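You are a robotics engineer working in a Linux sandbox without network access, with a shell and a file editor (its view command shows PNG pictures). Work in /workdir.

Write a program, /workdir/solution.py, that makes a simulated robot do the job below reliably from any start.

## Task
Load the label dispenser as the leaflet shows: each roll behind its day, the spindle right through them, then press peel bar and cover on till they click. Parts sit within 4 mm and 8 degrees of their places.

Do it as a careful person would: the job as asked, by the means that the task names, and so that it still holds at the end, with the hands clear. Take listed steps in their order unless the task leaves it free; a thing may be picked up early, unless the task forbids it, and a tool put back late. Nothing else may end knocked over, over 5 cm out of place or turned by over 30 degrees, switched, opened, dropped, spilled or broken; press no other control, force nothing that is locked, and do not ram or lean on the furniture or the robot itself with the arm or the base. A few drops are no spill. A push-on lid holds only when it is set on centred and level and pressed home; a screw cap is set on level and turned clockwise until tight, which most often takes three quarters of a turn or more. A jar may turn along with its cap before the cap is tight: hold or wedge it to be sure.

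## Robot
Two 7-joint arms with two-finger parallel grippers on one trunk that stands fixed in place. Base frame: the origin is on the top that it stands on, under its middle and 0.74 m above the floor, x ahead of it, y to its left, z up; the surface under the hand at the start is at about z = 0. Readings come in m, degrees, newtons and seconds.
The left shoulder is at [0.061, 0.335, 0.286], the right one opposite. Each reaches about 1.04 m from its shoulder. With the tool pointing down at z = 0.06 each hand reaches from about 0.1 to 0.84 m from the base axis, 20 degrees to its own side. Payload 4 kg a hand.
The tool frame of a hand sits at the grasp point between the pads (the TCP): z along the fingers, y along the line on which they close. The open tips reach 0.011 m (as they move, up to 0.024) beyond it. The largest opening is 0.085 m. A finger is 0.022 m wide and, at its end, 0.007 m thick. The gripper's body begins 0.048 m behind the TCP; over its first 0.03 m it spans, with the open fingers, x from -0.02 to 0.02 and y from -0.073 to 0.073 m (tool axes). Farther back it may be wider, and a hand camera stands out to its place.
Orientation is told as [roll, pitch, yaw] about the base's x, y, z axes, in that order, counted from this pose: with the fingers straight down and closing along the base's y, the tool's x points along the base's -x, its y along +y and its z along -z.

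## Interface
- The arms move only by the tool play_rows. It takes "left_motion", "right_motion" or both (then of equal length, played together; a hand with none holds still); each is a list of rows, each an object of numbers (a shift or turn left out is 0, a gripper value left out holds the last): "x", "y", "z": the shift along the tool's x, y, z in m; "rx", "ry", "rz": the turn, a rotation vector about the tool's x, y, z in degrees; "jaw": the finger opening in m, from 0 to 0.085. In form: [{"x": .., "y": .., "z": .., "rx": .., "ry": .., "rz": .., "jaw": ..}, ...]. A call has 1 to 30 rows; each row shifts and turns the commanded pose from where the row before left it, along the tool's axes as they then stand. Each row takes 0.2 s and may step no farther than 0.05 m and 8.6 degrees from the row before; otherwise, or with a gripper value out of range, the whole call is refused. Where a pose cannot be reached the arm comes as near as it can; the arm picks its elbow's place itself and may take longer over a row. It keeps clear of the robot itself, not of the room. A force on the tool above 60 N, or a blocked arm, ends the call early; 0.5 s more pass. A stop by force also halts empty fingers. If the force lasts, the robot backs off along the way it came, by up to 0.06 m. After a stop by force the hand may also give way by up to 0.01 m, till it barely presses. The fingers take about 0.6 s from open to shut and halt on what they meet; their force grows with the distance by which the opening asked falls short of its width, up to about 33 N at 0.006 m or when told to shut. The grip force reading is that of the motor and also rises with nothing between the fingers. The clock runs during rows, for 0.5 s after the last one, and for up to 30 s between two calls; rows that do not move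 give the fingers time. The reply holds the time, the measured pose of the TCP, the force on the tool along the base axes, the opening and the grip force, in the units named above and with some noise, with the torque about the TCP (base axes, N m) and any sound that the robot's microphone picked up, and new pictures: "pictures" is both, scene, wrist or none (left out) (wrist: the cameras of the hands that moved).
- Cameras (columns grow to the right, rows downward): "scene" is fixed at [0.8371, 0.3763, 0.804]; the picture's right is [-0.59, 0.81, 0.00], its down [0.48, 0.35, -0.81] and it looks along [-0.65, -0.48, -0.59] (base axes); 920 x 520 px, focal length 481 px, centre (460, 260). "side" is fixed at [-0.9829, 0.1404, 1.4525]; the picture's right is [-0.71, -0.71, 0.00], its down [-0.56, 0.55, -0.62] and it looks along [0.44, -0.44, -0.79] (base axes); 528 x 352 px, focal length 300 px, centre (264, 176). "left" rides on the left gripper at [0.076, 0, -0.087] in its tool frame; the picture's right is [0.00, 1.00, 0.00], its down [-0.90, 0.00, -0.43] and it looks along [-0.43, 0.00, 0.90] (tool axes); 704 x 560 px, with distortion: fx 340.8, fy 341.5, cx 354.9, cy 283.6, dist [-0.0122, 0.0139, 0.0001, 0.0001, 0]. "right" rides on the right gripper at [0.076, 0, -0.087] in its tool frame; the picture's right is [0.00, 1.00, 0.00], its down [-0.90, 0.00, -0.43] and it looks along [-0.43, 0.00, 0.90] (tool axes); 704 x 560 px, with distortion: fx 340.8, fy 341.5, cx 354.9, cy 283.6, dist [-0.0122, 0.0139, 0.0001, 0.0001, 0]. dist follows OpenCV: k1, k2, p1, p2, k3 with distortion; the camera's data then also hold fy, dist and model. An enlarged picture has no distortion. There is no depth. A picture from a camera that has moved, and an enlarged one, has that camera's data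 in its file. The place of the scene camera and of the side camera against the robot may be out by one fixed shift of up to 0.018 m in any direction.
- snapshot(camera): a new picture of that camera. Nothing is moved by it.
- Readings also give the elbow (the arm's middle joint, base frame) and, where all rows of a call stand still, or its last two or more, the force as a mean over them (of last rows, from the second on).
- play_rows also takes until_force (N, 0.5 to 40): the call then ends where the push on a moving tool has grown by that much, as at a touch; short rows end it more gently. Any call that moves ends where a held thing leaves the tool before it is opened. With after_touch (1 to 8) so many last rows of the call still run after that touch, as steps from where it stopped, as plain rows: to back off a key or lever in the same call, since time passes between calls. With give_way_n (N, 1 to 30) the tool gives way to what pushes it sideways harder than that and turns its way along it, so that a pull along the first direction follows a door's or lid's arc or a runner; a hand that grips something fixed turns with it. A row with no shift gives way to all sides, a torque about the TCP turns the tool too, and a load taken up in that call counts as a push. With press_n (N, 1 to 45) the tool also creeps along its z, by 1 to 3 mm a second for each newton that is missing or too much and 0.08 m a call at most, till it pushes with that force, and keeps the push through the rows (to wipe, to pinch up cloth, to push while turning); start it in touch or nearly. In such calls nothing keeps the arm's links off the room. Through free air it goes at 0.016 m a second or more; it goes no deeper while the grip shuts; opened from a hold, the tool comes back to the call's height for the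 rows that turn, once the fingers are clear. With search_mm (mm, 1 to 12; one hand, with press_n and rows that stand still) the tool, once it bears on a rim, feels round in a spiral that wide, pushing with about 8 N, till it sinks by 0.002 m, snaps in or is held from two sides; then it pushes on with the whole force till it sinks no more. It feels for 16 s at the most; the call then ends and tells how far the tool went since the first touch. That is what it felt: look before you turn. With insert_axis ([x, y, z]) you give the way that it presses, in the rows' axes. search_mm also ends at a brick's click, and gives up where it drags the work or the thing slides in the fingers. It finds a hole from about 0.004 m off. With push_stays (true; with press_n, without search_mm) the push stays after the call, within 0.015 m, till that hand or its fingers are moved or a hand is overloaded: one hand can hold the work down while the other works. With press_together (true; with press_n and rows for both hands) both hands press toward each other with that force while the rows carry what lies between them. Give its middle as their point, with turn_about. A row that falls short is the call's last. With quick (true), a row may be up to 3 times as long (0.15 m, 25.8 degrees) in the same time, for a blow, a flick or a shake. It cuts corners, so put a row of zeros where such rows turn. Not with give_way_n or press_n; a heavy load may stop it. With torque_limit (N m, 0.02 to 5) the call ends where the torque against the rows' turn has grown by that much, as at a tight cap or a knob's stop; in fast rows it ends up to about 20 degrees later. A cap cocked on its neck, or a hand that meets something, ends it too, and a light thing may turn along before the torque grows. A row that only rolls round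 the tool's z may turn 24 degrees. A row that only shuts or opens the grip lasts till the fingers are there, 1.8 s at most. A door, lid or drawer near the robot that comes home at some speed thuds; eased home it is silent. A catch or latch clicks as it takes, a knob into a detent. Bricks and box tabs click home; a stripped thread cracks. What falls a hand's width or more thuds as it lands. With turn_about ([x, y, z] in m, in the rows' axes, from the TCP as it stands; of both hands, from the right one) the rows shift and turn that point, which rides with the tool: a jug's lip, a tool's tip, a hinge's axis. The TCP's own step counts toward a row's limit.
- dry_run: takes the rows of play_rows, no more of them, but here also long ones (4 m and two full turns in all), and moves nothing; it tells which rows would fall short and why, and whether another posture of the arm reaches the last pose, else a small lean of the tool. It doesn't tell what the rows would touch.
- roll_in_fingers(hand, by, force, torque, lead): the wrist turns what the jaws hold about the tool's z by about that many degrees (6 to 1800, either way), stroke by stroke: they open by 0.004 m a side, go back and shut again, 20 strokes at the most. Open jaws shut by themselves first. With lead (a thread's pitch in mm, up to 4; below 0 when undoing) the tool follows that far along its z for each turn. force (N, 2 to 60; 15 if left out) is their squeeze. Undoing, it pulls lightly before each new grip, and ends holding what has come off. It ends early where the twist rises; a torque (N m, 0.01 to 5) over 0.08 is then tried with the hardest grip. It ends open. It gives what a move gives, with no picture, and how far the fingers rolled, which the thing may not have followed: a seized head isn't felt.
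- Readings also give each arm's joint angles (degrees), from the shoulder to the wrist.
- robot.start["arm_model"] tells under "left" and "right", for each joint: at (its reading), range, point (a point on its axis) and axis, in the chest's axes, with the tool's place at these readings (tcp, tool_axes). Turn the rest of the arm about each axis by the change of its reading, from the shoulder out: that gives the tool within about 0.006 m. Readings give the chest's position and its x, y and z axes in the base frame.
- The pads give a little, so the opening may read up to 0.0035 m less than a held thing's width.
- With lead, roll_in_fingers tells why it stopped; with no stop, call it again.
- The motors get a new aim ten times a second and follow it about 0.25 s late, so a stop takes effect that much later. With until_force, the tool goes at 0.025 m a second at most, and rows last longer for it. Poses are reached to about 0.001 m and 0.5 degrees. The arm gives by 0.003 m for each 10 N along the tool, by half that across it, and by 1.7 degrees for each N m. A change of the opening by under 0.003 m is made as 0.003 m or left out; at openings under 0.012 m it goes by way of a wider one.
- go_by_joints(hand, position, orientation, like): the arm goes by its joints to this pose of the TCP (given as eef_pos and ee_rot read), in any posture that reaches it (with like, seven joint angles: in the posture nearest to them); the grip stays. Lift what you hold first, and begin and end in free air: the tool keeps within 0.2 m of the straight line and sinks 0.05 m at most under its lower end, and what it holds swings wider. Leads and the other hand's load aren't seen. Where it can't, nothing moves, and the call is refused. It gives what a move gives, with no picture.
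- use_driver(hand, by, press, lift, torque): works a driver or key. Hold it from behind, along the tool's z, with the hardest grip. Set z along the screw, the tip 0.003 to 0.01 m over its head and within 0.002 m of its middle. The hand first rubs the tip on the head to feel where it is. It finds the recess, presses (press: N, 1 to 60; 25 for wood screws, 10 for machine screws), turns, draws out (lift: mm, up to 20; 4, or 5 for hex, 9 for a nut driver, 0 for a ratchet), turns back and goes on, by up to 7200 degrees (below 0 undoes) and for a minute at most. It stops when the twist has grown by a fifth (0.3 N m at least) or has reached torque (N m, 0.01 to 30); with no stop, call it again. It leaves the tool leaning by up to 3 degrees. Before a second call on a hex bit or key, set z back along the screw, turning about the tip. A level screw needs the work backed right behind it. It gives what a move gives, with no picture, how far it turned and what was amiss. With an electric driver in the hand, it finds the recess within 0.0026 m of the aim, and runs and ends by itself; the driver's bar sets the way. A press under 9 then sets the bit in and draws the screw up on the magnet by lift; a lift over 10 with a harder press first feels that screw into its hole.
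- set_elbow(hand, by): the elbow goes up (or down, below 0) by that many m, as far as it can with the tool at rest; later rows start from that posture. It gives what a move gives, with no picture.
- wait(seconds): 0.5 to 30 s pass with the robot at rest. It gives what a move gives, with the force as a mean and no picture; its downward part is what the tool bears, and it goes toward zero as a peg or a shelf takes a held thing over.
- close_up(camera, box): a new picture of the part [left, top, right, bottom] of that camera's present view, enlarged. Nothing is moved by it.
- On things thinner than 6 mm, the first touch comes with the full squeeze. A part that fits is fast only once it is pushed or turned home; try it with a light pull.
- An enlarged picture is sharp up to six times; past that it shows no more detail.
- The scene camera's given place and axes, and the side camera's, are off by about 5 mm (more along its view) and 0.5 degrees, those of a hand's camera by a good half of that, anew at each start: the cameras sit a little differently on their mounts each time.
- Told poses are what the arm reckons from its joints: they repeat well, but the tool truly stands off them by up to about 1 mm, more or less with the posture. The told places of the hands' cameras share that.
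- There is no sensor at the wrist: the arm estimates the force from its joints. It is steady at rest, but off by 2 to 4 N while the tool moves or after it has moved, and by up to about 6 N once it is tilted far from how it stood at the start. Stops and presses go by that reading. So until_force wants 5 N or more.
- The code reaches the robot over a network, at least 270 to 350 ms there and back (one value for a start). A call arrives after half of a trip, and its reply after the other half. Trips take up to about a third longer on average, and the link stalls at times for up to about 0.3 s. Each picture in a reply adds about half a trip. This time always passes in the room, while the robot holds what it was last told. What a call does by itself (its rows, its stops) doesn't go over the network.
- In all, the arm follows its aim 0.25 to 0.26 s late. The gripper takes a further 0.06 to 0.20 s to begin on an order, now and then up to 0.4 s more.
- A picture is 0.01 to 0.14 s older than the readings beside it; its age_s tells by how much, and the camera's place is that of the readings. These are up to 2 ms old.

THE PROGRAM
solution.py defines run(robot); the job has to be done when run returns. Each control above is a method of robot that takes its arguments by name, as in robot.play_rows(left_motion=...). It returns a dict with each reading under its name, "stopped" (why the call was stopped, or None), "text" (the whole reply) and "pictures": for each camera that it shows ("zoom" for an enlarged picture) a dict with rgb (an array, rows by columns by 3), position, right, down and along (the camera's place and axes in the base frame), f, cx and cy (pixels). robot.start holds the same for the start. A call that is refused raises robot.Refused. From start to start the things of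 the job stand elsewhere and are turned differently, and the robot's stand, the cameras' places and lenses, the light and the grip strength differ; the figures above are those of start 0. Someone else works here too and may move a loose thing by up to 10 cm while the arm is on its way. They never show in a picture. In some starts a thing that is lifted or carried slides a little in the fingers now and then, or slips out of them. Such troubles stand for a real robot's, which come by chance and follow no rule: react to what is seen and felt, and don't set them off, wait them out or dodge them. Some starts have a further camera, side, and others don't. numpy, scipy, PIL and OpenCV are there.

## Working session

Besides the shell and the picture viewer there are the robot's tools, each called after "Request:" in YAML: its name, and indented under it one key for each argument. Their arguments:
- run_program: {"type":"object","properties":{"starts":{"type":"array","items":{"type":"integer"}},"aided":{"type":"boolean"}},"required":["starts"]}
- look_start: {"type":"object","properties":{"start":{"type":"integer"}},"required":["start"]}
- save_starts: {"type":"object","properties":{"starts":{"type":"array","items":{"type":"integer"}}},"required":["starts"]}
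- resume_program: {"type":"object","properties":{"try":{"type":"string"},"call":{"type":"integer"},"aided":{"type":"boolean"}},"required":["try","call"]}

Start 0 reads:
t: 0.0
left_eef_pos: [0.439, 0.1371, 0.3243]
left_ee_rot: [0.0, 0.0, 0.0]
left_contact_force: [0.0, 0.0, 0.0]
left_torque: [0.0, 0.0, 0.0]
left_gripper_width: 0.0851
left_finger_force: 0.0
left_joint angles: [5.5, 18.6, -30.0, 83.6, 9.3, 80.4, 144.2]
left_elbow: [0.191, 0.3239, 0.6861]
right_eef_pos: [0.4946, -0.3005, 0.3066]
right_ee_rot: [0.0, -0.1, 0.0]
right_contact_force: [0.0, 0.0, 0.0]
right_torque: [0.0, 0.0, 0.0]
right_gripper_width: 0.0851
right_finger_force: 0.1
right_joint angles: [-36.4, 31.8, -67.3, 83.6, 29.3, 83.8, 149.1]
right_elbow: [0.2293, -0.4659, 0.6469]
chest position: [0.0001, 0.0, 0.2858]
chest axes: [[1.0, 0.0, 0.0], [0.0, 1.0, 0.0], [0.0, 0.0, 1.0]]
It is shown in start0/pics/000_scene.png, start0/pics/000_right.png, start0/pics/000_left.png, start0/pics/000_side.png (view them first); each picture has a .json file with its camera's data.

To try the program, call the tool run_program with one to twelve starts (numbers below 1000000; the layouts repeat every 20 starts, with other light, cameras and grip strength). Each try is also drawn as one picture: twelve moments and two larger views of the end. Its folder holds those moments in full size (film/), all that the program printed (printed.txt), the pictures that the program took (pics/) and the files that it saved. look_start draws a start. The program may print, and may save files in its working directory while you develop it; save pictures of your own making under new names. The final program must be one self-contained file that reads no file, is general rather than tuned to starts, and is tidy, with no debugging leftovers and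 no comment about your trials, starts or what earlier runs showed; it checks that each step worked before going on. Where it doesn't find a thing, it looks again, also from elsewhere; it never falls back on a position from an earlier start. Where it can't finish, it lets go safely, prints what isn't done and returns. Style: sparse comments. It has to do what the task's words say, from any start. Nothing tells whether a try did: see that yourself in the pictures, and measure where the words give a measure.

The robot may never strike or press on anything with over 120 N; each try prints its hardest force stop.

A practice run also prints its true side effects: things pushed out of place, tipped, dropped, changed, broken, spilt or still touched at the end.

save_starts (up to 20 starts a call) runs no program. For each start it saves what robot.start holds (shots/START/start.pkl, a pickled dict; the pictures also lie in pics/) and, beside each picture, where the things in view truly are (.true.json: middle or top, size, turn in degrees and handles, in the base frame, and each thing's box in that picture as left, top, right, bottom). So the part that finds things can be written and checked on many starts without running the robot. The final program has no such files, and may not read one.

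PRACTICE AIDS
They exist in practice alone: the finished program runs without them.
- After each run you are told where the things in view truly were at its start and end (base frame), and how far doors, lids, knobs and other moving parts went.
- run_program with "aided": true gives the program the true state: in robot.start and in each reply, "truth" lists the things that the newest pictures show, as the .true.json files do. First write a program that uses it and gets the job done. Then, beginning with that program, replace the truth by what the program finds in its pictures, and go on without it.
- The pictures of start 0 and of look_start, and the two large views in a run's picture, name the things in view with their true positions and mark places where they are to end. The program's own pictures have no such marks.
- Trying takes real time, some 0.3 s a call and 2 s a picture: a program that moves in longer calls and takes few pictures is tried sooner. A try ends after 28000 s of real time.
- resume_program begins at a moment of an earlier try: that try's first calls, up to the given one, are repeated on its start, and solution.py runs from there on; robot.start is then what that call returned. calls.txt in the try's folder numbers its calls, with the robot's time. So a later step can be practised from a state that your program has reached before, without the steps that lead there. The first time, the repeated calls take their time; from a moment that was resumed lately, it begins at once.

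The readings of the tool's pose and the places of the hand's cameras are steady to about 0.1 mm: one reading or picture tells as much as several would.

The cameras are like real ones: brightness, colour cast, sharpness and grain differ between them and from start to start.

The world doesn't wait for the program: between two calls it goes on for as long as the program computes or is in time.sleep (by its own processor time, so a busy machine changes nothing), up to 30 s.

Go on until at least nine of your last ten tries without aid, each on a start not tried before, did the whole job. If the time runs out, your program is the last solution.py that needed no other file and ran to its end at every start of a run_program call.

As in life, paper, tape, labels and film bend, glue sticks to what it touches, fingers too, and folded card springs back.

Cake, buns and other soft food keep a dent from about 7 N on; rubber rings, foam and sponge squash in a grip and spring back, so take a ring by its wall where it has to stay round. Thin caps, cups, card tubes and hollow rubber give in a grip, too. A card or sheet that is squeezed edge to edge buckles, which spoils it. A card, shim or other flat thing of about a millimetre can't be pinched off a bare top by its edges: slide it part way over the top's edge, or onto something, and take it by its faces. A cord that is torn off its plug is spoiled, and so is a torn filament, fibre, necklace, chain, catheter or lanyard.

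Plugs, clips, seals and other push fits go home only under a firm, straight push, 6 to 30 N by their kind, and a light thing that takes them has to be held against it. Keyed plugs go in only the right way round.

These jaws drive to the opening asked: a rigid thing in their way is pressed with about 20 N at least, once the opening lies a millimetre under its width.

```bash
cd /workdir; ls -laR . | head -50; cat start0/pics/*.json; nproc; free -g; python3 -c "import cv2, numpy, scipy; print(cv2.__version__, numpy.__version__, scipy.__version__)"; python3 --version
```

```text
.:
total 16
drwxr-xr-x  4 agent agent 4096 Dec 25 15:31 .
drwxr-xr-x 22 root  root  4096 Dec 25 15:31 ..
drwxr-xr-x  2 agent agent 4096 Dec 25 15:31 pics
drwxr-xr-x  3 agent agent 4096 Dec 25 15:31 start0

./pics:
total 8
drwxr-xr-x 2 agent agent 4096 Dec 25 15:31 .
drwxr-xr-x 4 agent agent 4096 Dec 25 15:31 ..

./start0:
total 12
drwxr-xr-x 3 agent agent 4096 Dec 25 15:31 .
drwxr-xr-x 4 agent agent 4096 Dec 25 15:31 ..
drwxr-xr-x 2 agent agent 4096 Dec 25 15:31 pics

./start0/pics:
total 2136
drwxr-xr-x 2 agent agent   4096 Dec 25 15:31 .
drwxr-xr-x 3 agent agent   4096 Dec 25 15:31 ..
-rw-r--r-- 1 agent agent    274 Jan  1  1970 000_left.json
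-rw-r--r-- 1 agent agent 496688 Jan  1  1970 000_left.png
-rw-r--r-- 1 agent agent    272 Jan  1  1970 000_right.json
-rw-r--r-- 1 agent agent 495266 Jan  1  1970 000_right.png
-rw-r--r-- 1 agent agent    197 Jan  1  1970 000_scene.json
-rw-r--r-- 1 agent agent 821398 Jan  1  1970 000_scene.png
-rw-r--r-- 1 agent agent    199 Jan  1  1970 000_side.json
-rw-r--r-- 1 agent agent 340248 Jan  1  1970 000_side.png
{"position": [0.3635, 0.1367, 0.4111], "right": [0.0012, 1.0, 0.0002], "down": [0.9023, -0.0012, 0.4311], "along": [0.4311, -0.0003, -0.9023], "f": 340.8, "cx": 354.9, "cy": 283.6, "fy": 341.5, "dist": [-0.0122, 0.0139, 0.0001, 0.0001, 0], "model": "radial", "age_s": 0.071}{"position": [0.4182, -0.3, 0.3912], "right": [0.0014, 1.0, 0.0006], "down": [0.9018, -0.0015, 0.4323], "along": [0.4323, -0.0001, -0.9018], "f": 340.8, "cx": 354.9, "cy": 283.6, "fy": 341.5, "dist": [-0.0122, 0.0139, 0.0001, 0.0001, 0], "model": "radial", "age_s": 0.077}{"position": [0.8371, 0.3763, 0.804], "right": [-0.5925, 0.8055, 0.0], "down": [0.4776, 0.3513, -0.8053], "along": [-0.6487, -0.4772, -0.5929], "f": 480.8, "cx": 460.0, "cy": 260.0, "age_s": 0.067}{"position": [-0.9829, 0.1404, 1.4525], "right": [-0.7062, -0.708, 0.0], "down": [-0.5561, 0.5547, -0.6189], "along": [0.4382, -0.4371, -0.7855], "f": 299.6, "cx": 264.0, "cy": 176.0, "age_s": 0.097}2
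               total        used        free      shared  buff/cache   available
Mem:               3           0           3           0           0           3
Swap:              0           0           0
4.12.0 2.3.5 1.16.1
Python 3.13.15
```

View /workdir/start0/pics/000_scene.png

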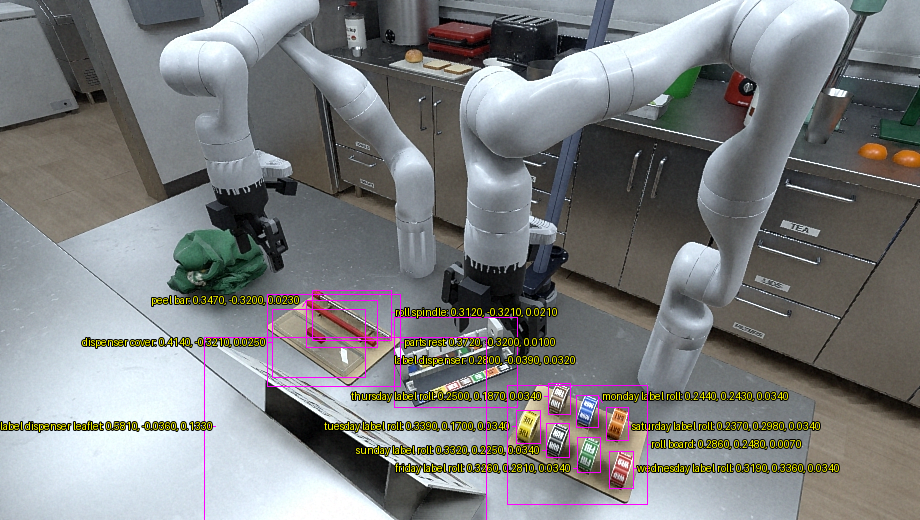

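View /workdir/start0/pics/000_right.png

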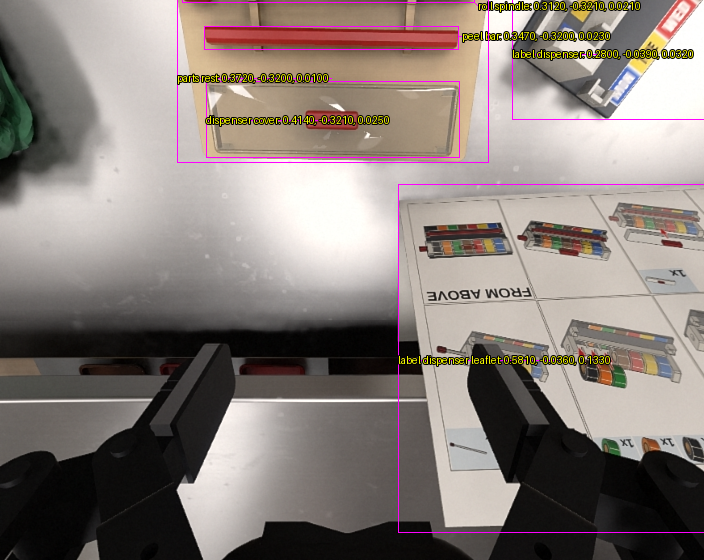

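View /workdir/start0/pics/000_left.png

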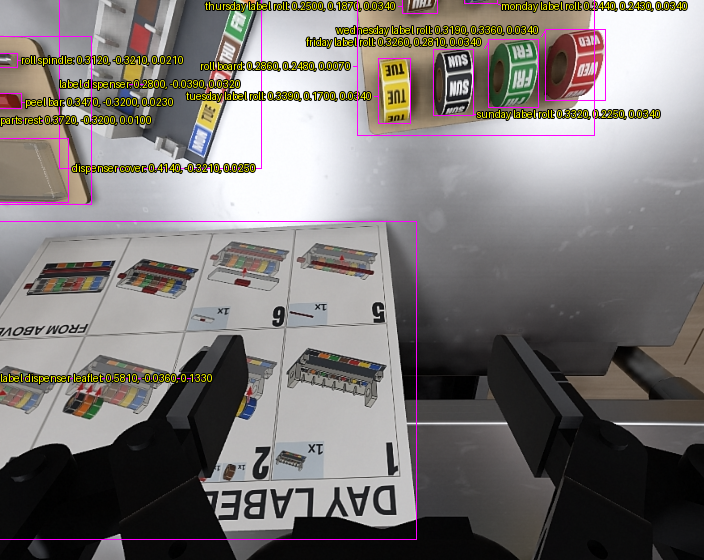

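View /workdir/start0/pics/000_side.png

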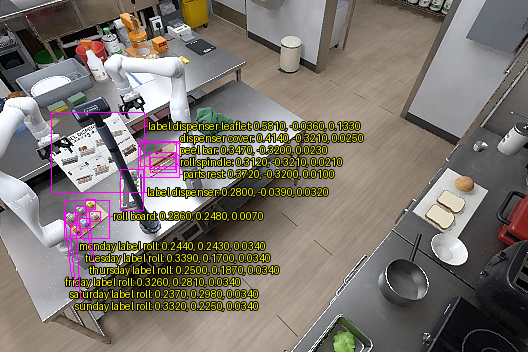

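Request:
save_starts:
  starts: [0,1,2,3,4,5,6,7,8,9,10,11,12,13,14,15,16,17,18,19]

```text
shots/0: start.pkl, pics/000_scene.true.json, pics/000_right.true.json, pics/000_left.true.json, pics/000_side.true.json
shots/1: start.pkl, pics/000_scene.true.json, pics/000_right.true.json, pics/000_left.true.json, pics/000_side.true.json
shots/2: start.pkl, pics/000_scene.true.json, pics/000_right.true.json, pics/000_left.true.json, pics/000_side.true.json
shots/3: start.pkl, pics/000_scene.true.json, pics/000_right.true.json, pics/000_left.true.json, pics/000_side.true.json
shots/4: start.pkl, pics/000_scene.true.json, pics/000_right.true.json, pics/000_left.true.json, pics/000_side.true.json
shots/5: start.pkl, pics/000_scene.true.json, pics/000_right.true.json, pics/000_left.true.json, pics/000_side.true.json
shots/6: start.pkl, pics/000_scene.true.json, pics/000_right.true.json, pics/000_left.true.json, pics/000_side.true.json
shots/7: start.pkl, pics/000_scene.true.json, pics/000_right.true.json, pics/000_left.true.json, pics/000_side.true.json
shots/8: start.pkl, pics/000_scene.true.json, pics/000_right.true.json, pics/000_left.true.json, pics/000_side.true.json
shots/9: start.pkl, pics/000_scene.true.json, pics/000_right.true.json, pics/000_left.true.json, pics/000_side.true.json
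shots/10: start.pkl, pics/000_scene.true.json, pics/000_right.true.json, pics/000_left.true.json, pics/000_side.true.json
shots/11: start.pkl, pics/000_scene.true.json, pics/000_right.true.json, pics/000_left.true.json, pics/000_side.true.json
shots/12: start.pkl, pics/000_scene.true.json, pics/000_right.true.json, pics/000_left.true.json, pics/000_side.true.json
shots/13: start.pkl, pics/000_scene.true.json, pics/000_right.true.json, pics/000_left.true.json, pics/000_side.true.json
shots/14: start.pkl, pics/000_scene.true.json, pics/000_right.true.json, pics/000_left.true.json, pics/000_side.true.json
shots/15: start.pkl, pics/000_scene.true.json, pics/000_right.true.json, pics/000_left.true.json, pics/000_side.true.json
shots/16: start.pkl, pics/000_scene.true.json, pics/000_right.true.json, pics/000_left.true.json, pics/000_side.true.json
shots/17: start.pkl, pics/000_scene.true.json, pics/000_right.true.json, pics/000_left.true.json, pics/000_side.true.json
shots/18: start.pkl, pics/000_scene.true.json, pics/000_right.true.json, pics/000_left.true.json, pics/000_side.true.json
shots/19: start.pkl, pics/000_scene.true.json, pics/000_right.true.json, pics/000_left.true.json, pics/000_side.true.json
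```

```bash
cd /workdir; ls -R shots/0; cat shots/0/pics/000_scene.true.json; echo; python3 -c "
import pickle
s=pickle.load(open('shots/0/start.pkl','rb'))
for k,v in s.items():
    if k=='pictures':
        for c,p in v.items(): print(c,{a:(b if a!='rgb' else b.shape) for a,b in p.items()})
    else: print(k,repr(v))
"
```

```text
shots/0:
pics
start.pkl

shots/0/pics:
000_left.json
000_left.png
000_left.true.json
000_right.json
000_right.png
000_right.true.json
000_scene.json
000_scene.png
000_scene.true.json
000_side.json
000_side.png
000_side.true.json
{"time_s": 0.0, "things": [{"name": "label dispenser", "centre": [0.28, -0.039, 0.032], "size": [0.234, 0.126, 0.063], "yaw": 151.0, "tilt": 0, "foot_top_z": [0.0, 0.063], "box": [394, 317, 517, 407]}, {"name": "monday label roll", "centre": [0.244, 0.243, 0.034], "size": [0.052, 0.052, 0.024], "yaw": 7.0, "tilt": 90, "foot_top_z": [0.008, 0.06], "box": [576, 395, 598, 427]}, {"name": "tuesday label roll", "centre": [0.339, 0.17, 0.034], "size": [0.052, 0.052, 0.024], "yaw": 7.0, "tilt": 90, "foot_top_z": [0.008, 0.06], "box": [516, 410, 540, 443]}, {"name": "wednesday label roll", "centre": [0.319, 0.336, 0.034], "size": [0.052, 0.052, 0.024], "yaw": 7.0, "tilt": 90, "foot_top_z": [0.008, 0.06], "box": [609, 451, 633, 488]}, {"name": "thursday label roll", "centre": [0.25, 0.187, 0.034], "size": [0.052, 0.052, 0.024], "yaw": 7.0, "tilt": 90, "foot_top_z": [0.008, 0.06], "box": [548, 383, 570, 414]}, {"name": "friday label roll", "centre": [0.326, 0.281, 0.034], "size": [0.052, 0.052, 0.024], "yaw": 7.0, "tilt": 90, "foot_top_z": [0.008, 0.06], "box": [577, 437, 600, 472]}, {"name": "saturday label roll", "centre": [0.237, 0.298, 0.034], "size": [0.052, 0.052, 0.024], "yaw": 7.0, "tilt": 90, "foot_top_z": [0.008, 0.06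], "box": [606, 407, 628, 440]}, {"name": "sunday label roll", "centre": [0.332, 0.225, 0.034], "size": [0.052, 0.052, 0.024], "yaw": 7.0, "tilt": 90, "foot_top_z": [0.008, 0.06], "box": [546, 423, 569, 457]}, {"name": "roll spindle", "centre": [0.312, -0.321, 0.021], "size": [0.02, 0.02, 0.254], "yaw": 179.0, "tilt": 90, "foot_top_z": [0.009, 0.033], "box": [312, 290, 391, 340]}, {"name": "peel bar", "centre": [0.347, -0.32, 0.023], "size": [0.224, 0.012, 0.014], "yaw": -91.0, "tilt": 0, "foot_top_z": [0.016, 0.03], "box": [306, 300, 377, 347]}, {"name": "dispenser cover", "centre": [0.414, -0.321, 0.025], "size": [0.241, 0.063, 0.034], "yaw": -91.0, "tilt": 0, "foot_top_z": [0.008, 0.043], "box": [272, 309, 365, 377]}, {"name": "parts rest", "centre": [0.372, -0.32, 0.01], "size": [0.28, 0.16, 0.02], "yaw": -91.0, "tilt": 0, "foot_top_z": [0.0, 0.02], "box": [267, 294, 400, 386]}, {"name": "label dispenser leaflet", "centre": [0.581, -0.036, 0.133], "size": [0.42, 0.193, 0.265], "yaw": -87.0, "tilt": 0, "foot_top_z": [0.0, 0.265], "box": [204, 337, 486, 520]}, {"name": "roll board", "centre": [0.286, 0.248, 0.007], "size": [0.22, 0.16, 0.013], "yaw": -83.0, "tilt": 0, "foot_top_z": [0.0, 0.013], "box": [507, 385, 647, 504]}]}
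stopped None
text 't: 0.0\nleft_eef_pos: [0.439, 0.1371, 0.3243]\nleft_ee_rot: [0.0, 0.0, 0.0]\nleft_contact_force: [0.0, 0.0, 0.0]\nleft_torque: [0.0, 0.0, 0.0]\nleft_gripper_width: 0.0851\nleft_finger_force: 0.0\nleft_joint angles: [5.5, 18.6, -30.0, 83.6, 9.3, 80.4, 144.2]\nleft_elbow: [0.191, 0.3239, 0.6861]\nright_eef_pos: [0.4946, -0.3005, 0.3066]\nright_ee_rot: [0.0, -0.1, 0.0]\nright_contact_force: [0.0, 0.0, 0.0]\nright_torque: [0.0, 0.0, 0.0]\nright_gripper_width: 0.0851\nright_finger_force: 0.1\nright_joint angles: [-36.4, 31.8, -67.3, 83.6, 29.3, 83.8, 149.1]\nright_elbow: [0.2293, -0.4659, 0.6469]\nchest position: [0.0001, 0.0, 0.2858]\nchest axes: [[1.0, 0.0, 0.0], [0.0, 1.0, 0.0], [0.0, 0.0, 1.0]]'
t 0.0
left_eef_pos [0.439, 0.1371, 0.3243]
left_ee_rot [0.0, 0.0, 0.0]
left_contact_force [0.0, 0.0, 0.0]
left_torque [0.0, 0.0, 0.0]
left_gripper_width 0.0851
left_finger_force 0.0
left_joint angles [5.5, 18.6, -30.0, 83.6, 9.3, 80.4, 144.2]
left_elbow [0.191, 0.3239, 0.6861]
right_eef_pos [0.4946, -0.3005, 0.3066]
right_ee_rot [0.0, -0.1, 0.0]
right_contact_force [0.0, 0.0, 0.0]
right_torque [0.0, 0.0, 0.0]
right_gripper_width 0.0851
right_finger_force 0.1
right_joint angles [-36.4, 31.8, -67.3, 83.6, 29.3, 83.8, 149.1]
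right_elbow [0.2293, -0.4659, 0.6469]
chest position [0.0001, 0.0, 0.2858]
chest axes [[1.0, 0.0, 0.0], [0.0, 1.0, 0.0], [0.0, 0.0, 1.0]]
scene {'position': array([0.8371, 0.3763, 0.804 ]), 'right': array([-0.5925,  0.8055,  0.    ]), 'down': array([ 0.4776,  0.3513, -0.8053]), 'along': array([-0.6487, -0.4772, -0.5929]), 'f': 480.8, 'cx': 460.0, 'cy': 260.0, 'age_s': 0.067, 'rgb': (520, 920, 3)}
right {'position': array([ 0.4182, -0.3   ,  0.3912]), 'right': array([1.4e-03, 1.0e+00, 6.0e-04]), 'down': array([ 0.9018, -0.0015,  0.4323]), 'along': array([ 4.323e-01, -1.000e-04, -9.018e-01]), 'f': 340.8, 'cx': 354.9, 'cy': 283.6, 'fy': 341.5, 'dist': array([-0.0122,  0.0139,  0.0001,  0.0001,  0.    ]), 'model': 'radial', 'age_s': 0.077, 'rgb': (560, 704, 3)}
left {'position': array([0.3635, 0.1367, 0.4111]), 'right': array([1.2e-03, 1.0e+00, 2.0e-04]), 'down': array([ 0.9023, -0.0012,  0.4311]), 'along': array([ 4.311e-01, -3.000e-04, -9.023e-01]), 'f': 340.8, 'cx': 354.9, 'cy': 283.6, 'fy': 341.5, 'dist': array([-0.0122,  0.0139,  0.0001,  0.0001,  0.    ]), 'model': 'radial', 'age_s': 0.071, 'rgb': (560, 704, 3)}
side {'position': array([-0.9829,  0.1404,  1.4525]), 'right': array([-0.7062, -0.708 ,  0.    ]), 'down': array([-0.5561,  0.5547, -0.6189]), 'along': array([ 0.4382, -0.4371, -0.7855]), 'f': 299.6, 'cx': 264.0, 'cy': 176.0, 'age_s': 0.097, 'rgb': (352, 528, 3)}
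arm_model {'left': {'at': [5.51, 18.61, -29.99, 83.56, 9.31, 80.35, 144.25], 'range': [[-175.0, 175.0], [-126.0, 126.0], [-175.0, 175.0], [2.0, 145.0], [-175.0, 175.0], [-117.0, 117.0], [-175.0, 175.0]], 'point': [[0.06, 0.33, -0.1283], [0.0605, 0.3354, 0.0], [0.128, 0.3353, 0.1994], [0.1912, 0.3236, 0.3998], [0.3544, 0.1983, 0.3658], [0.4391, 0.1372, 0.3479], [0.4389, 0.1371, 0.1805]], 'axis': [[0.0, 0.0, -1.0], [0.096, 0.9954, 0.0], [0.3176, -0.0306, 0.9477], [0.5546, 0.8167, -0.1595], [0.7999, -0.5761, -0.1683], [0.5844, 0.8115, 0.0], [-0.0006, 0.0004, -1.0]], 'slides': [False, False, False, False, False, False, False], 'tcp': [0.4388, 0.1371, 0.0384], 'tool_axes': [[-1.0, 0.0001, 0.0006], [0.0001, 1.0, 0.0004], [-0.0006, 0.0004, -1.0]]}, 'right': {'at': [-36.41, 31.78, -67.3, 83.61, 29.26, 83.78, 149.15], 'range': [[-175.0, 175.0], [-126.0, 126.0], [-175.0, 175.0], [2.0, 145.0], [-175.0, 175.0], [-117.0, 117.0], [-175.0, 175.0]], 'point': [[0.06, -0.33, -0.1283], [0.0568, -0.3343, 0.0], [0.1422, -0.4052, 0.1789], [0.2288, -0.466, 0.3608], [0.4042, -0.3549, 0.3416], [0.4945, -0.3008, 0.3302], [0.4946, -0.3006, 0.1627]], 'axis': [[0.0, 0.0, 1.0], [0.5936, 0.8048, 0.0], [-0.4238, 0.3126, -0.8501], [-0.402, 0.7761, 0.4858], [-0.8538, -0.5094, 0.1073], [-0.5124, 0.8587, -0.0002], [-0.001, -0.0004, 1.0]], 'slides': [False, False, False, False, False, False, False], 'tcp': [0.4947, -0.3005, 0.0207], 'tool_axes': [[-1.0, 0.0005, -0.001], [0.0005, 1.0, 0.0004], [0.001, 0.0004, -1.0]]}}
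```

```bash
cd /workdir; mkdir -p tmp; python3 -c "
import json,pickle,glob
import numpy as np, cv2
for s in range(20):
    th={}
    for f in glob.glob(f'shots/{s}/pics/*.true.json'):
        for t in json.load(open(f))['things']: th[t['name']]=t
    st=pickle.load(open(f'shots/{s}/start.pkl','rb'))
    print('==',s,st['left_eef_pos'],st['right_eef_pos'],st['left_ee_rot'],st['chest position'],st['pictures']['scene']['position'],list(st['pictures']))
    for n,t in th.items():
        if 'label roll' in n and 'monday' not in n: continue
        print('   ',n,t['centre'],t['size'],t['yaw'],t['tilt'],t['foot_top_z'])
ims=[cv2.imread(f'shots/{s}/pics/000_scene.png') for s in range(20)]
print([i.shape for i in ims])
for k in range(5):
    a=[cv2.resize(i,(920,520)) for i in ims[4*k:4*k+4]]
    cv2.imwrite(f'tmp/sc{k}.png',np.vstack([np.hstack(a[:2]),np.hstack(a[2:])]))
"
```

```text
== 0 [0.439, 0.1371, 0.3243] [0.4946, -0.3005, 0.3066] [0.0, 0.0, 0.0] [0.0001, 0.0, 0.2858] [0.8371 0.3763 0.804 ] ['scene', 'right', 'left', 'side']
    label dispenser [0.28, -0.039, 0.032] [0.234, 0.126, 0.063] 151.0 0 [0.0, 0.063]
    monday label roll [0.244, 0.243, 0.034] [0.052, 0.052, 0.024] 7.0 90 [0.008, 0.06]
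    roll spindle [0.312, -0.321, 0.021] [0.02, 0.02, 0.254] 179.0 90 [0.009, 0.033]
    peel bar [0.347, -0.32, 0.023] [0.224, 0.012, 0.014] -91.0 0 [0.016, 0.03]
    dispenser cover [0.414, -0.321, 0.025] [0.241, 0.063, 0.034] -91.0 0 [0.008, 0.043]
    parts rest [0.372, -0.32, 0.01] [0.28, 0.16, 0.02] -91.0 0 [0.0, 0.02]
    label dispenser leaflet [0.581, -0.036, 0.133] [0.42, 0.193, 0.265] -87.0 0 [0.0, 0.265]
    roll board [0.286, 0.248, 0.007] [0.22, 0.16, 0.013] -83.0 0 [0.0, 0.013]
== 1 [0.3846, 0.2528, 0.356] [0.4314, -0.1591, 0.3103] [0.1, -0.1, 0.2] [-0.0, -0.0, 0.2857] [-1.1327  1.6899  0.5694] ['scene', 'right', 'left', 'side']
    label dispenser [0.257, 0.014, 0.032] [0.234, 0.126, 0.063] -151.0 0 [0.0, 0.063]
    monday label roll [0.257, 0.294, 0.034] [0.052, 0.052, 0.024] 2.0 90 [0.008, 0.06]
    roll spindle [0.316, -0.272, 0.021] [0.02, 0.02, 0.254] 180.0 90 [0.009, 0.033]
    peel bar [0.35, -0.27, 0.023] [0.224, 0.012, 0.014] -90.0 0 [0.016, 0.03]
    dispenser cover [0.417, -0.27, 0.025] [0.241, 0.063, 0.034] -90.0 0 [0.008, 0.043]
    parts rest [0.375, -0.27, 0.01] [0.28, 0.16, 0.02] -90.0 0 [0.0, 0.02]
    label dispenser leaflet [0.565, 0.117, 0.133] [0.42, 0.193, 0.265] -79.0 0 [0.0, 0.265]
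    roll board [0.3, 0.295, 0.007] [0.22, 0.16, 0.013] -88.0 0 [0.0, 0.013]
== 2 [0.4167, 0.4684, 0.3435] [0.376, 0.0262, 0.2548] [0.0, -0.1, -0.1] [0.0, 0.0001, 0.2856] [-0.4866  1.9398  0.5519] ['scene', 'right', 'left', 'side']
    label dispenser [0.333, 0.137, 0.032] [0.234, 0.126, 0.063] 84.0 0 [0.0, 0.063]
    monday label roll [0.249, 0.391, 0.034] [0.052, 0.052, 0.024] 10.0 90 [0.008, 0.06]
    roll spindle [0.315, -0.174, 0.021] [0.02, 0.02, 0.254] 179.0 90 [0.009, 0.033]
    peel bar [0.349, -0.172, 0.023] [0.224, 0.012, 0.014] -91.0 0 [0.016, 0.03]
    dispenser cover [0.416, -0.173, 0.025] [0.241, 0.063, 0.034] -91.0 0 [0.008, 0.043]
    label dispenser leaflet [0.582, 0.077, 0.133] [0.42, 0.193, 0.265] -87.0 0 [0.0, 0.265]
    parts rest [0.374, -0.173, 0.01] [0.28, 0.16, 0.02] -91.0 0 [0.0, 0.02]
    roll board [0.292, 0.399, 0.007] [0.22, 0.16, 0.013] -80.0 0 [0.0, 0.013]
== 3 [0.519, 0.352, 0.2933] [0.4529, -0.0783, 0.2795] [0.0, 0.0, 0.0] [0.0001, -0.0, 0.2858] [0.0493 1.0476 0.5763] ['scene', 'right', 'left', 'side']
    label dispenser [0.285, 0.023, 0.032] [0.234, 0.126, 0.063] 128.0 0 [0.0, 0.063]
    monday label roll [0.248, 0.315, 0.034] [0.052, 0.052, 0.024] -3.0 90 [0.008, 0.06]
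    roll spindle [0.308, -0.284, 0.021] [0.02, 0.02, 0.254] 180.0 90 [0.009, 0.033]
    peel bar [0.342, -0.282, 0.023] [0.224, 0.012, 0.014] -90.0 0 [0.016, 0.03]
    dispenser cover [0.409, -0.283, 0.025] [0.241, 0.063, 0.034] -90.0 0 [0.008, 0.043]
    label dispenser leaflet [0.576, 0.057, 0.133] [0.42, 0.193, 0.265] -90.0 0 [0.0, 0.265]
    parts rest [0.367, -0.283, 0.01] [0.28, 0.16, 0.02] -90.0 0 [0.0, 0.02]
    roll board [0.291, 0.313, 0.007] [0.22, 0.16, 0.013] -93.0 0 [0.0, 0.013]
== 4 [0.4359, 0.5786, 0.2721] [0.3746, 0.0309, 0.3244] [0.0, 0.0, -0.1] [-0.0002, -0.0002, 0.2858] [-0.9582  1.0243  0.7807] ['scene', 'right', 'left', 'side']
    label dispenser [0.274, 0.133, 0.032] [0.234, 0.126, 0.063] 149.0 0 [0.0, 0.063]
    monday label roll [0.245, 0.399, 0.034] [0.052, 0.052, 0.024] -2.0 90 [0.008, 0.06]
    roll spindle [0.308, -0.197, 0.021] [0.02, 0.02, 0.254] -179.0 90 [0.009, 0.033]
    peel bar [0.343, -0.194, 0.023] [0.224, 0.012, 0.014] -89.0 0 [0.016, 0.03]
    dispenser cover [0.41, -0.193, 0.025] [0.241, 0.063, 0.034] -89.0 0 [0.008, 0.043]
    label dispenser leaflet [0.579, 0.061, 0.133] [0.42, 0.193, 0.265] -95.0 0 [0.0, 0.265]
    roll board [0.288, 0.398, 0.007] [0.22, 0.16, 0.013] -92.0 0 [0.0, 0.013]
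    parts rest [0.368, -0.194, 0.01] [0.28, 0.16, 0.02] -89.0 0 [0.0, 0.02]
== 5 [0.436, 0.3241, 0.3165] [0.438, -0.1393, 0.2492] [0.1, -0.3, -0.1] [-0.0001, 0.0001, 0.2859] [0.1133 1.0459 0.4457] ['scene', 'right', 'left', 'side']
    label dispenser [0.258, 0.026, 0.032] [0.234, 0.126, 0.063] 176.0 0 [0.0, 0.063]
    monday label roll [0.252, 0.312, 0.034] [0.052, 0.052, 0.024] 4.0 90 [0.008, 0.06]
    roll spindle [0.307, -0.253, 0.021] [0.02, 0.02, 0.254] -177.0 90 [0.009, 0.033]
    peel bar [0.341, -0.249, 0.023] [0.224, 0.012, 0.014] -87.0 0 [0.016, 0.03]
    dispenser cover [0.408, -0.246, 0.025] [0.241, 0.063, 0.034] -87.0 0 [0.008, 0.043]
    label dispenser leaflet [0.576, 0.016, 0.133] [0.42, 0.193, 0.265] -89.0 0 [0.0, 0.265]
    parts rest [0.366, -0.248, 0.01] [0.28, 0.16, 0.02] -87.0 0 [0.0, 0.02]
    roll board [0.295, 0.315, 0.007] [0.22, 0.16, 0.013] -86.0 0 [0.0, 0.013]
== 6 [0.4906, 0.362, 0.3043] [0.4557, -0.0627, 0.2545] [0.0, 0.0, 0.0] [-0.0001, -0.0001, 0.2858] [0.0263 1.0687 0.6657] ['scene', 'right', 'left', 'side']
    label dispenser [0.294, 0.119, 0.032] [0.234, 0.126, 0.063] -175.0 0 [0.0, 0.063]
    monday label roll [0.246, 0.353, 0.034] [0.052, 0.052, 0.024] 9.0 90 [0.008, 0.06]
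    roll spindle [0.314, -0.229, 0.021] [0.02, 0.02, 0.254] 179.0 90 [0.009, 0.033]
    peel bar [0.349, -0.227, 0.023] [0.224, 0.012, 0.014] -91.0 0 [0.016, 0.03]
    dispenser cover [0.416, -0.229, 0.025] [0.241, 0.063, 0.034] -91.0 0 [0.008, 0.043]
    label dispenser leaflet [0.579, 0.042, 0.133] [0.42, 0.193, 0.265] -93.0 0 [0.0, 0.265]
    parts rest [0.374, -0.228, 0.01] [0.28, 0.16, 0.02] -91.0 0 [0.0, 0.02]
    roll board [0.288, 0.36, 0.007] [0.22, 0.16, 0.013] -81.0 0 [0.0, 0.013]
== 7 [0.4527, 0.3011, 0.2915] [0.4329, -0.1535, 0.2533] [0.0, -0.1, 0.1] [-0.0001, -0.0001, 0.2858] [-0.5461  2.3089  0.6919] ['scene', 'right', 'left', 'side']
    label dispenser [0.248, 0.014, 0.032] [0.234, 0.126, 0.063] -99.0 0 [0.0, 0.063]
    monday label roll [0.245, 0.284, 0.034] [0.052, 0.052, 0.024] 10.0 90 [0.008, 0.06]
    roll spindle [0.316, -0.272, 0.021] [0.02, 0.02, 0.254] 180.0 90 [0.009, 0.033]
    peel bar [0.358, -0.252, 0.023] [0.224, 0.012, 0.014] 90.0 0 [0.016, 0.03]
    dispenser cover [0.417, -0.27, 0.025] [0.241, 0.063, 0.034] -90.0 0 [0.008, 0.043]
    parts rest [0.375, -0.27, 0.01] [0.28, 0.16, 0.02] -90.0 0 [0.0, 0.02]
    label dispenser leaflet [0.582, 0.042, 0.133] [0.42, 0.193, 0.265] -92.0 0 [0.0, 0.265]
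    roll board [0.287, 0.292, 0.007] [0.22, 0.16, 0.013] -80.0 0 [0.0, 0.013]
== 8 [0.3673, 0.0812, 0.3373] [0.4889, -0.2375, 0.3157] [0.0, 0.0, 0.0] [0.0001, -0.0001, 0.2857] [0.2375 0.9372 0.4471] ['scene', 'right', 'left', 'side']
    label dispenser [0.296, -0.018, 0.032] [0.234, 0.126, 0.063] 153.0 0 [0.0, 0.063]
    monday label roll [0.256, 0.244, 0.034] [0.052, 0.052, 0.024] 2.0 90 [0.008, 0.06]
    roll spindle [0.303, -0.38, 0.021] [0.02, 0.02, 0.254] -175.0 90 [0.009, 0.033]
    peel bar [0.337, -0.374, 0.023] [0.224, 0.012, 0.014] -85.0 0 [0.016, 0.03]
    dispenser cover [0.404, -0.368, 0.025] [0.241, 0.063, 0.034] -85.0 0 [0.008, 0.043]
    label dispenser leaflet [0.555, 0.033, 0.133] [0.42, 0.193, 0.265] -93.0 0 [0.0, 0.265]
    parts rest [0.362, -0.372, 0.01] [0.28, 0.16, 0.02] -85.0 0 [0.0, 0.02]
    roll board [0.299, 0.245, 0.007] [0.22, 0.16, 0.013] -88.0 0 [0.0, 0.013]
== 9 [0.4705, 0.2719, 0.3106] [0.4502, -0.0909, 0.3069] [0.0, 0.0, 0.0] [0.0, -0.0001, 0.2859] [-0.0761  1.0689  0.5273] ['scene', 'right', 'left', 'side']
    label dispenser [0.262, 0.038, 0.032] [0.234, 0.126, 0.063] -102.0 0 [0.0, 0.063]
    monday label roll [0.237, 0.305, 0.034] [0.052, 0.052, 0.024] 7.0 90 [0.008, 0.06]
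    roll spindle [0.304, -0.269, 0.021] [0.02, 0.02, 0.254] -178.0 90 [0.009, 0.033]
    peel bar [0.338, -0.265, 0.023] [0.224, 0.012, 0.014] -88.0 0 [0.016, 0.03]
    dispenser cover [0.405, -0.263, 0.025] [0.241, 0.063, 0.034] -88.0 0 [0.008, 0.043]
    label dispenser leaflet [0.546, 0.143, 0.133] [0.42, 0.193, 0.265] -86.0 0 [0.0, 0.265]
    parts rest [0.363, -0.264, 0.01] [0.28, 0.16, 0.02] -88.0 0 [0.0, 0.02]
    roll board [0.28, 0.31, 0.007] [0.22, 0.16, 0.013] -83.0 0 [0.0, 0.013]
== 10 [0.4787, 0.2561, 0.3258] [0.3644, -0.095, 0.3564] [0.0, 0.0, 0.0] [0.0001, -0.0, 0.2858] [-0.1591  1.0724  0.4869] ['scene', 'right', 'left', 'side']
    label dispenser [0.265, 0.054, 0.032] [0.234, 0.126, 0.063] -5.0 0 [0.0, 0.063]
    monday label roll [0.247, 0.314, 0.034] [0.052, 0.052, 0.024] -13.0 90 [0.008, 0.06]
    roll spindle [0.308, -0.286, 0.021] [0.02, 0.02, 0.254] -177.0 90 [0.009, 0.033]
    peel bar [0.342, -0.282, 0.023] [0.224, 0.012, 0.014] -87.0 0 [0.016, 0.03]
    dispenser cover [0.409, -0.278, 0.025] [0.241, 0.063, 0.034] -87.0 0 [0.008, 0.043]
    label dispenser leaflet [0.573, -0.028, 0.133] [0.42, 0.193, 0.265] -91.0 0 [0.0, 0.265]
    roll board [0.289, 0.304, 0.007] [0.22, 0.16, 0.013] -103.0 0 [0.0, 0.013]
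    parts rest [0.367, -0.28, 0.01] [0.28, 0.16, 0.02] -87.0 0 [0.0, 0.02]
== 11 [0.4738, 0.2661, 0.2677] [0.4497, -0.0945, 0.3103] [0.0, 0.0, 0.0] [-0.0001, -0.0001, 0.2859] [-0.773   1.0335  0.4483] ['scene', 'right', 'left', 'side']
    label dispenser [0.28, 0.052, 0.032] [0.234, 0.126, 0.063] 109.0 0 [0.0, 0.063]
    monday label roll [0.239, 0.313, 0.034] [0.052, 0.052, 0.024] 1.0 90 [0.008, 0.06]
    roll spindle [0.309, -0.288, 0.021] [0.02, 0.02, 0.254] -177.0 90 [0.009, 0.033]
    peel bar [0.344, -0.284, 0.023] [0.224, 0.012, 0.014] -87.0 0 [0.016, 0.03]
    dispenser cover [0.429, -0.374, 0.024] [0.241, 0.063, 0.034] 91.0 6 [0.0, 0.048]
    label dispenser leaflet [0.584, -0.01, 0.133] [0.42, 0.193, 0.265] -90.0 0 [0.0, 0.265]
    roll board [0.282, 0.314, 0.007] [0.22, 0.16, 0.013] -89.0 0 [0.0, 0.013]
    parts rest [0.369, -0.283, 0.01] [0.28, 0.16, 0.02] -87.0 0 [0.0, 0.02]
== 12 [0.4876, 0.535, 0.27] [0.3754, -0.0183, 0.3097] [0.0, 0.0, 0.0] [-0.0, 0.0, 0.2858] [-1.3039  1.2773  0.7118] ['scene', 'right', 'left', 'side']
    label dispenser [0.274, 0.101, 0.032] [0.234, 0.126, 0.063] 120.0 0 [0.0, 0.063]
    monday label roll [0.247, 0.36, 0.034] [0.052, 0.052, 0.024] 0.0 90 [0.008, 0.06]
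    roll spindle [0.314, -0.202, 0.021] [0.02, 0.02, 0.254] 180.0 90 [0.009, 0.033]
    peel bar [0.348, -0.2, 0.023] [0.224, 0.012, 0.014] -90.0 0 [0.016, 0.03]
    dispenser cover [0.415, -0.2, 0.025] [0.241, 0.063, 0.034] -90.0 0 [0.008, 0.043]
    label dispenser leaflet [0.582, 0.04, 0.133] [0.42, 0.193, 0.265] -90.0 0 [0.0, 0.265]
    parts rest [0.373, -0.2, 0.01] [0.28, 0.16, 0.02] -90.0 0 [0.0, 0.02]
    roll board [0.29, 0.36, 0.007] [0.22, 0.16, 0.013] -90.0 0 [0.0, 0.013]
    rinse pipe [0.52, 0.45, -0.155] [0.34, 0.032, 0.026] -90.0 0 [-0.168, -0.143]
== 13 [0.4455, 0.6127, 0.3146] [0.3766, 0.0074, 0.2928] [0.0, 0.0, 0.0] [-0.0001, 0.0, 0.2859] [-0.4539  1.9531  0.9321] ['scene', 'right', 'left', 'side']
    label dispenser [0.289, 0.144, 0.032] [0.234, 0.126, 0.063] -72.0 0 [0.0, 0.063]
    monday label roll [0.257, 0.416, 0.034] [0.052, 0.052, 0.024] -5.0 90 [0.008, 0.06]
    roll spindle [0.304, -0.164, 0.021] [0.02, 0.02, 0.254] -177.0 90 [0.009, 0.033]
    peel bar [0.338, -0.16, 0.023] [0.224, 0.012, 0.014] -87.0 0 [0.016, 0.03]
    dispenser cover [0.405, -0.157, 0.025] [0.241, 0.063, 0.034] -87.0 0 [0.008, 0.043]
    label dispenser leaflet [0.583, 0.139, 0.133] [0.42, 0.193, 0.265] -89.0 0 [0.0, 0.265]
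    parts rest [0.363, -0.159, 0.01] [0.28, 0.16, 0.02] -87.0 0 [0.0, 0.02]
    roll board [0.299, 0.413, 0.007] [0.22, 0.16, 0.013] -95.0 0 [0.0, 0.013]
== 14 [0.4345, 0.3268, 0.2485] [0.4456, -0.1157, 0.3026] [0.0, -0.1, 0.0] [-0.0, 0.0001, 0.2856] [0.302  0.9631 0.4059] ['scene', 'right', 'left', 'side']
    label dispenser [0.259, 0.054, 0.032] [0.234, 0.126, 0.063] -97.0 0 [0.0, 0.063]
    monday label roll [0.253, 0.312, 0.034] [0.052, 0.052, 0.024] 4.0 90 [0.008, 0.06]
    roll spindle [0.304, -0.284, 0.021] [0.02, 0.02, 0.254] -174.0 90 [0.009, 0.033]
    peel bar [0.337, -0.279, 0.023] [0.224, 0.012, 0.014] -84.0 0 [0.016, 0.03]
    dispenser cover [0.404, -0.272, 0.025] [0.241, 0.063, 0.034] -84.0 0 [0.008, 0.043]
    label dispenser leaflet [0.541, 0.125, 0.133] [0.42, 0.193, 0.265] -91.0 0 [0.0, 0.265]
    roll board [0.296, 0.315, 0.007] [0.22, 0.16, 0.013] -86.0 0 [0.0, 0.013]
    parts rest [0.362, -0.276, 0.01] [0.28, 0.16, 0.02] -84.0 0 [0.0, 0.02]
    pipe rest [0.52, 0.4, -0.173] [0.36, 0.05, 0.024] -90.0 0 [-0.185, -0.161]
== 15 [0.4625, 0.2856, 0.2859] [0.4454, -0.1143, 0.3052] [0.0, 0.0, 0.1] [-0.0001, 0.0, 0.2859] [-0.6439  1.6599  1.0998] ['scene', 'right', 'left', 'side']
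    label dispenser [0.276, 0.034, 0.032] [0.234, 0.126, 0.063] 103.0 0 [0.0, 0.063]
    monday label roll [0.248, 0.312, 0.034] [0.052, 0.052, 0.024] 1.0 90 [0.008, 0.06]
    roll spindle [0.306, -0.305, 0.021] [0.02, 0.02, 0.254] 178.0 90 [0.009, 0.033]
    peel bar [0.341, -0.304, 0.023] [0.224, 0.012, 0.014] -92.0 0 [0.016, 0.03]
    dispenser cover [0.399, -0.318, 0.025] [0.241, 0.063, 0.034] 92.0 0 [0.008, 0.043]
    label dispenser leaflet [0.574, 0.018, 0.133] [0.42, 0.193, 0.265] -91.0 0 [0.0, 0.265]
    roll board [0.291, 0.313, 0.007] [0.22, 0.16, 0.013] -89.0 0 [0.0, 0.013]
    parts rest [0.366, -0.305, 0.01] [0.28, 0.16, 0.02] -92.0 0 [0.0, 0.02]
== 16 [0.445, 0.1154, 0.2461] [0.3669, -0.277, 0.3259] [0.0, 0.0, 0.0] [0.0002, -0.0, 0.2859] [-0.1044  1.6668  0.8494] ['scene', 'right', 'left', 'side']
    label dispenser [0.251, -0.065, 0.032] [0.234, 0.126, 0.063] -103.0 0 [0.0, 0.063]
    monday label roll [0.246, 0.214, 0.034] [0.052, 0.052, 0.024] 2.0 90 [0.008, 0.06]
    roll spindle [0.309, -0.399, 0.021] [0.02, 0.02, 0.254] 178.0 90 [0.009, 0.033]
    peel bar [0.344, -0.397, 0.023] [0.224, 0.012, 0.014] -92.0 0 [0.016, 0.03]
    dispenser cover [0.411, -0.4, 0.025] [0.241, 0.063, 0.034] -92.0 0 [0.008, 0.043]
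    label dispenser leaflet [0.542, 0.0, 0.133] [0.42, 0.193, 0.265] -102.0 0 [0.0, 0.265]
    roll board [0.289, 0.216, 0.007] [0.22, 0.16, 0.013] -88.0 0 [0.0, 0.013]
    parts rest [0.369, -0.398, 0.01] [0.28, 0.16, 0.02] -92.0 0 [0.0, 0.02]
== 17 [0.3838, 0.2533, 0.3501] [0.4348, -0.148, 0.3346] [0.0, 0.0, 0.0] [-0.0001, -0.0002, 0.2859] [ 0.5448 -1.6261  0.6914] ['scene', 'right', 'left', 'side']
    label dispenser [0.268, -0.011, 0.032] [0.234, 0.126, 0.063] 7.0 0 [0.0, 0.063]
    monday label roll [0.236, 0.3, 0.034] [0.052, 0.052, 0.024] 4.0 90 [0.008, 0.06]
    roll spindle [0.307, -0.264, 0.021] [0.02, 0.02, 0.254] -178.0 90 [0.009, 0.033]
    peel bar [0.341, -0.26, 0.023] [0.224, 0.012, 0.014] -88.0 0 [0.016, 0.03]
    dispenser cover [0.408, -0.258, 0.025] [0.241, 0.063, 0.034] -88.0 0 [0.008, 0.043]
    label dispenser leaflet [0.574, 0.042, 0.133] [0.42, 0.193, 0.265] -93.0 0 [0.0, 0.265]
    parts rest [0.366, -0.26, 0.01] [0.28, 0.16, 0.02] -88.0 0 [0.0, 0.02]
    roll board [0.279, 0.303, 0.007] [0.22, 0.16, 0.013] -86.0 0 [0.0, 0.013]
== 18 [0.3728, 0.2685, 0.3176] [0.5366, -0.0878, 0.2731] [0.0, 0.0, -0.1] [-0.0001, 0.0001, 0.2859] [-1.2802  1.5355  0.9112] ['scene', 'right', 'left', 'side']
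    label dispenser [0.257, 0.055, 0.032] [0.234, 0.126, 0.063] -136.0 0 [0.0, 0.063]
    monday label roll [0.244, 0.306, 0.034] [0.052, 0.052, 0.024] 1.0 90 [0.008, 0.06]
    roll spindle [0.316, -0.272, 0.021] [0.02, 0.02, 0.254] 180.0 90 [0.009, 0.033]
    peel bar [0.35, -0.27, 0.023] [0.224, 0.012, 0.014] -90.0 0 [0.016, 0.03]
    dispenser cover [0.417, -0.27, 0.025] [0.241, 0.063, 0.034] -90.0 0 [0.008, 0.043]
    label dispenser leaflet [0.571, 0.118, 0.133] [0.42, 0.193, 0.265] -97.0 0 [0.0, 0.265]
    roll board [0.287, 0.307, 0.007] [0.22, 0.16, 0.013] -89.0 0 [0.0, 0.013]
    parts rest [0.375, -0.27, 0.01] [0.28, 0.16, 0.02] -90.0 0 [0.0, 0.02]
== 19 [0.4173, 0.1923, 0.3184] [0.4281, -0.1686, 0.287] [0.0, 0.0, -0.1] [0.0, 0.0001, 0.2858] [-0.2605  1.7544  0.7595] ['scene', 'right', 'left', 'side']
    label dispenser [0.277, -0.017, 0.032] [0.234, 0.126, 0.063] -123.0 0 [0.0, 0.063]
    monday label roll [0.25, 0.269, 0.034] [0.052, 0.052, 0.024] -2.0 90 [0.008, 0.06]
    roll spindle [0.316, -0.322, 0.021] [0.02, 0.02, 0.254] 180.0 90 [0.009, 0.033]
    peel bar [0.35, -0.32, 0.023] [0.224, 0.012, 0.014] -90.0 0 [0.016, 0.03]
    dispenser cover [0.417, -0.32, 0.025] [0.241, 0.063, 0.034] -90.0 0 [0.008, 0.043]
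    label dispenser leaflet [0.576, 0.068, 0.133] [0.42, 0.193, 0.265] -94.0 0 [0.0, 0.265]
    parts rest [0.375, -0.32, 0.01] [0.28, 0.16, 0.02] -90.0 0 [0.0, 0.02]
    roll board [0.293, 0.268, 0.007] [0.22, 0.16, 0.013] -92.0 0 [0.0, 0.013]
[(520, 920, 3), (520, 920, 3), (520, 920, 3), (520, 920, 3), (520, 920, 3), (520, 920, 3), (520, 920, 3), (520, 920, 3), (520, 920, 3), (520, 920, 3), (520, 920, 3), (520, 920, 3), (520, 920, 3), (520, 920, 3), (520, 920, 3), (520, 920, 3), (520, 920, 3), (520, 920, 3), (520, 920, 3), (520, 920, 3)]
```

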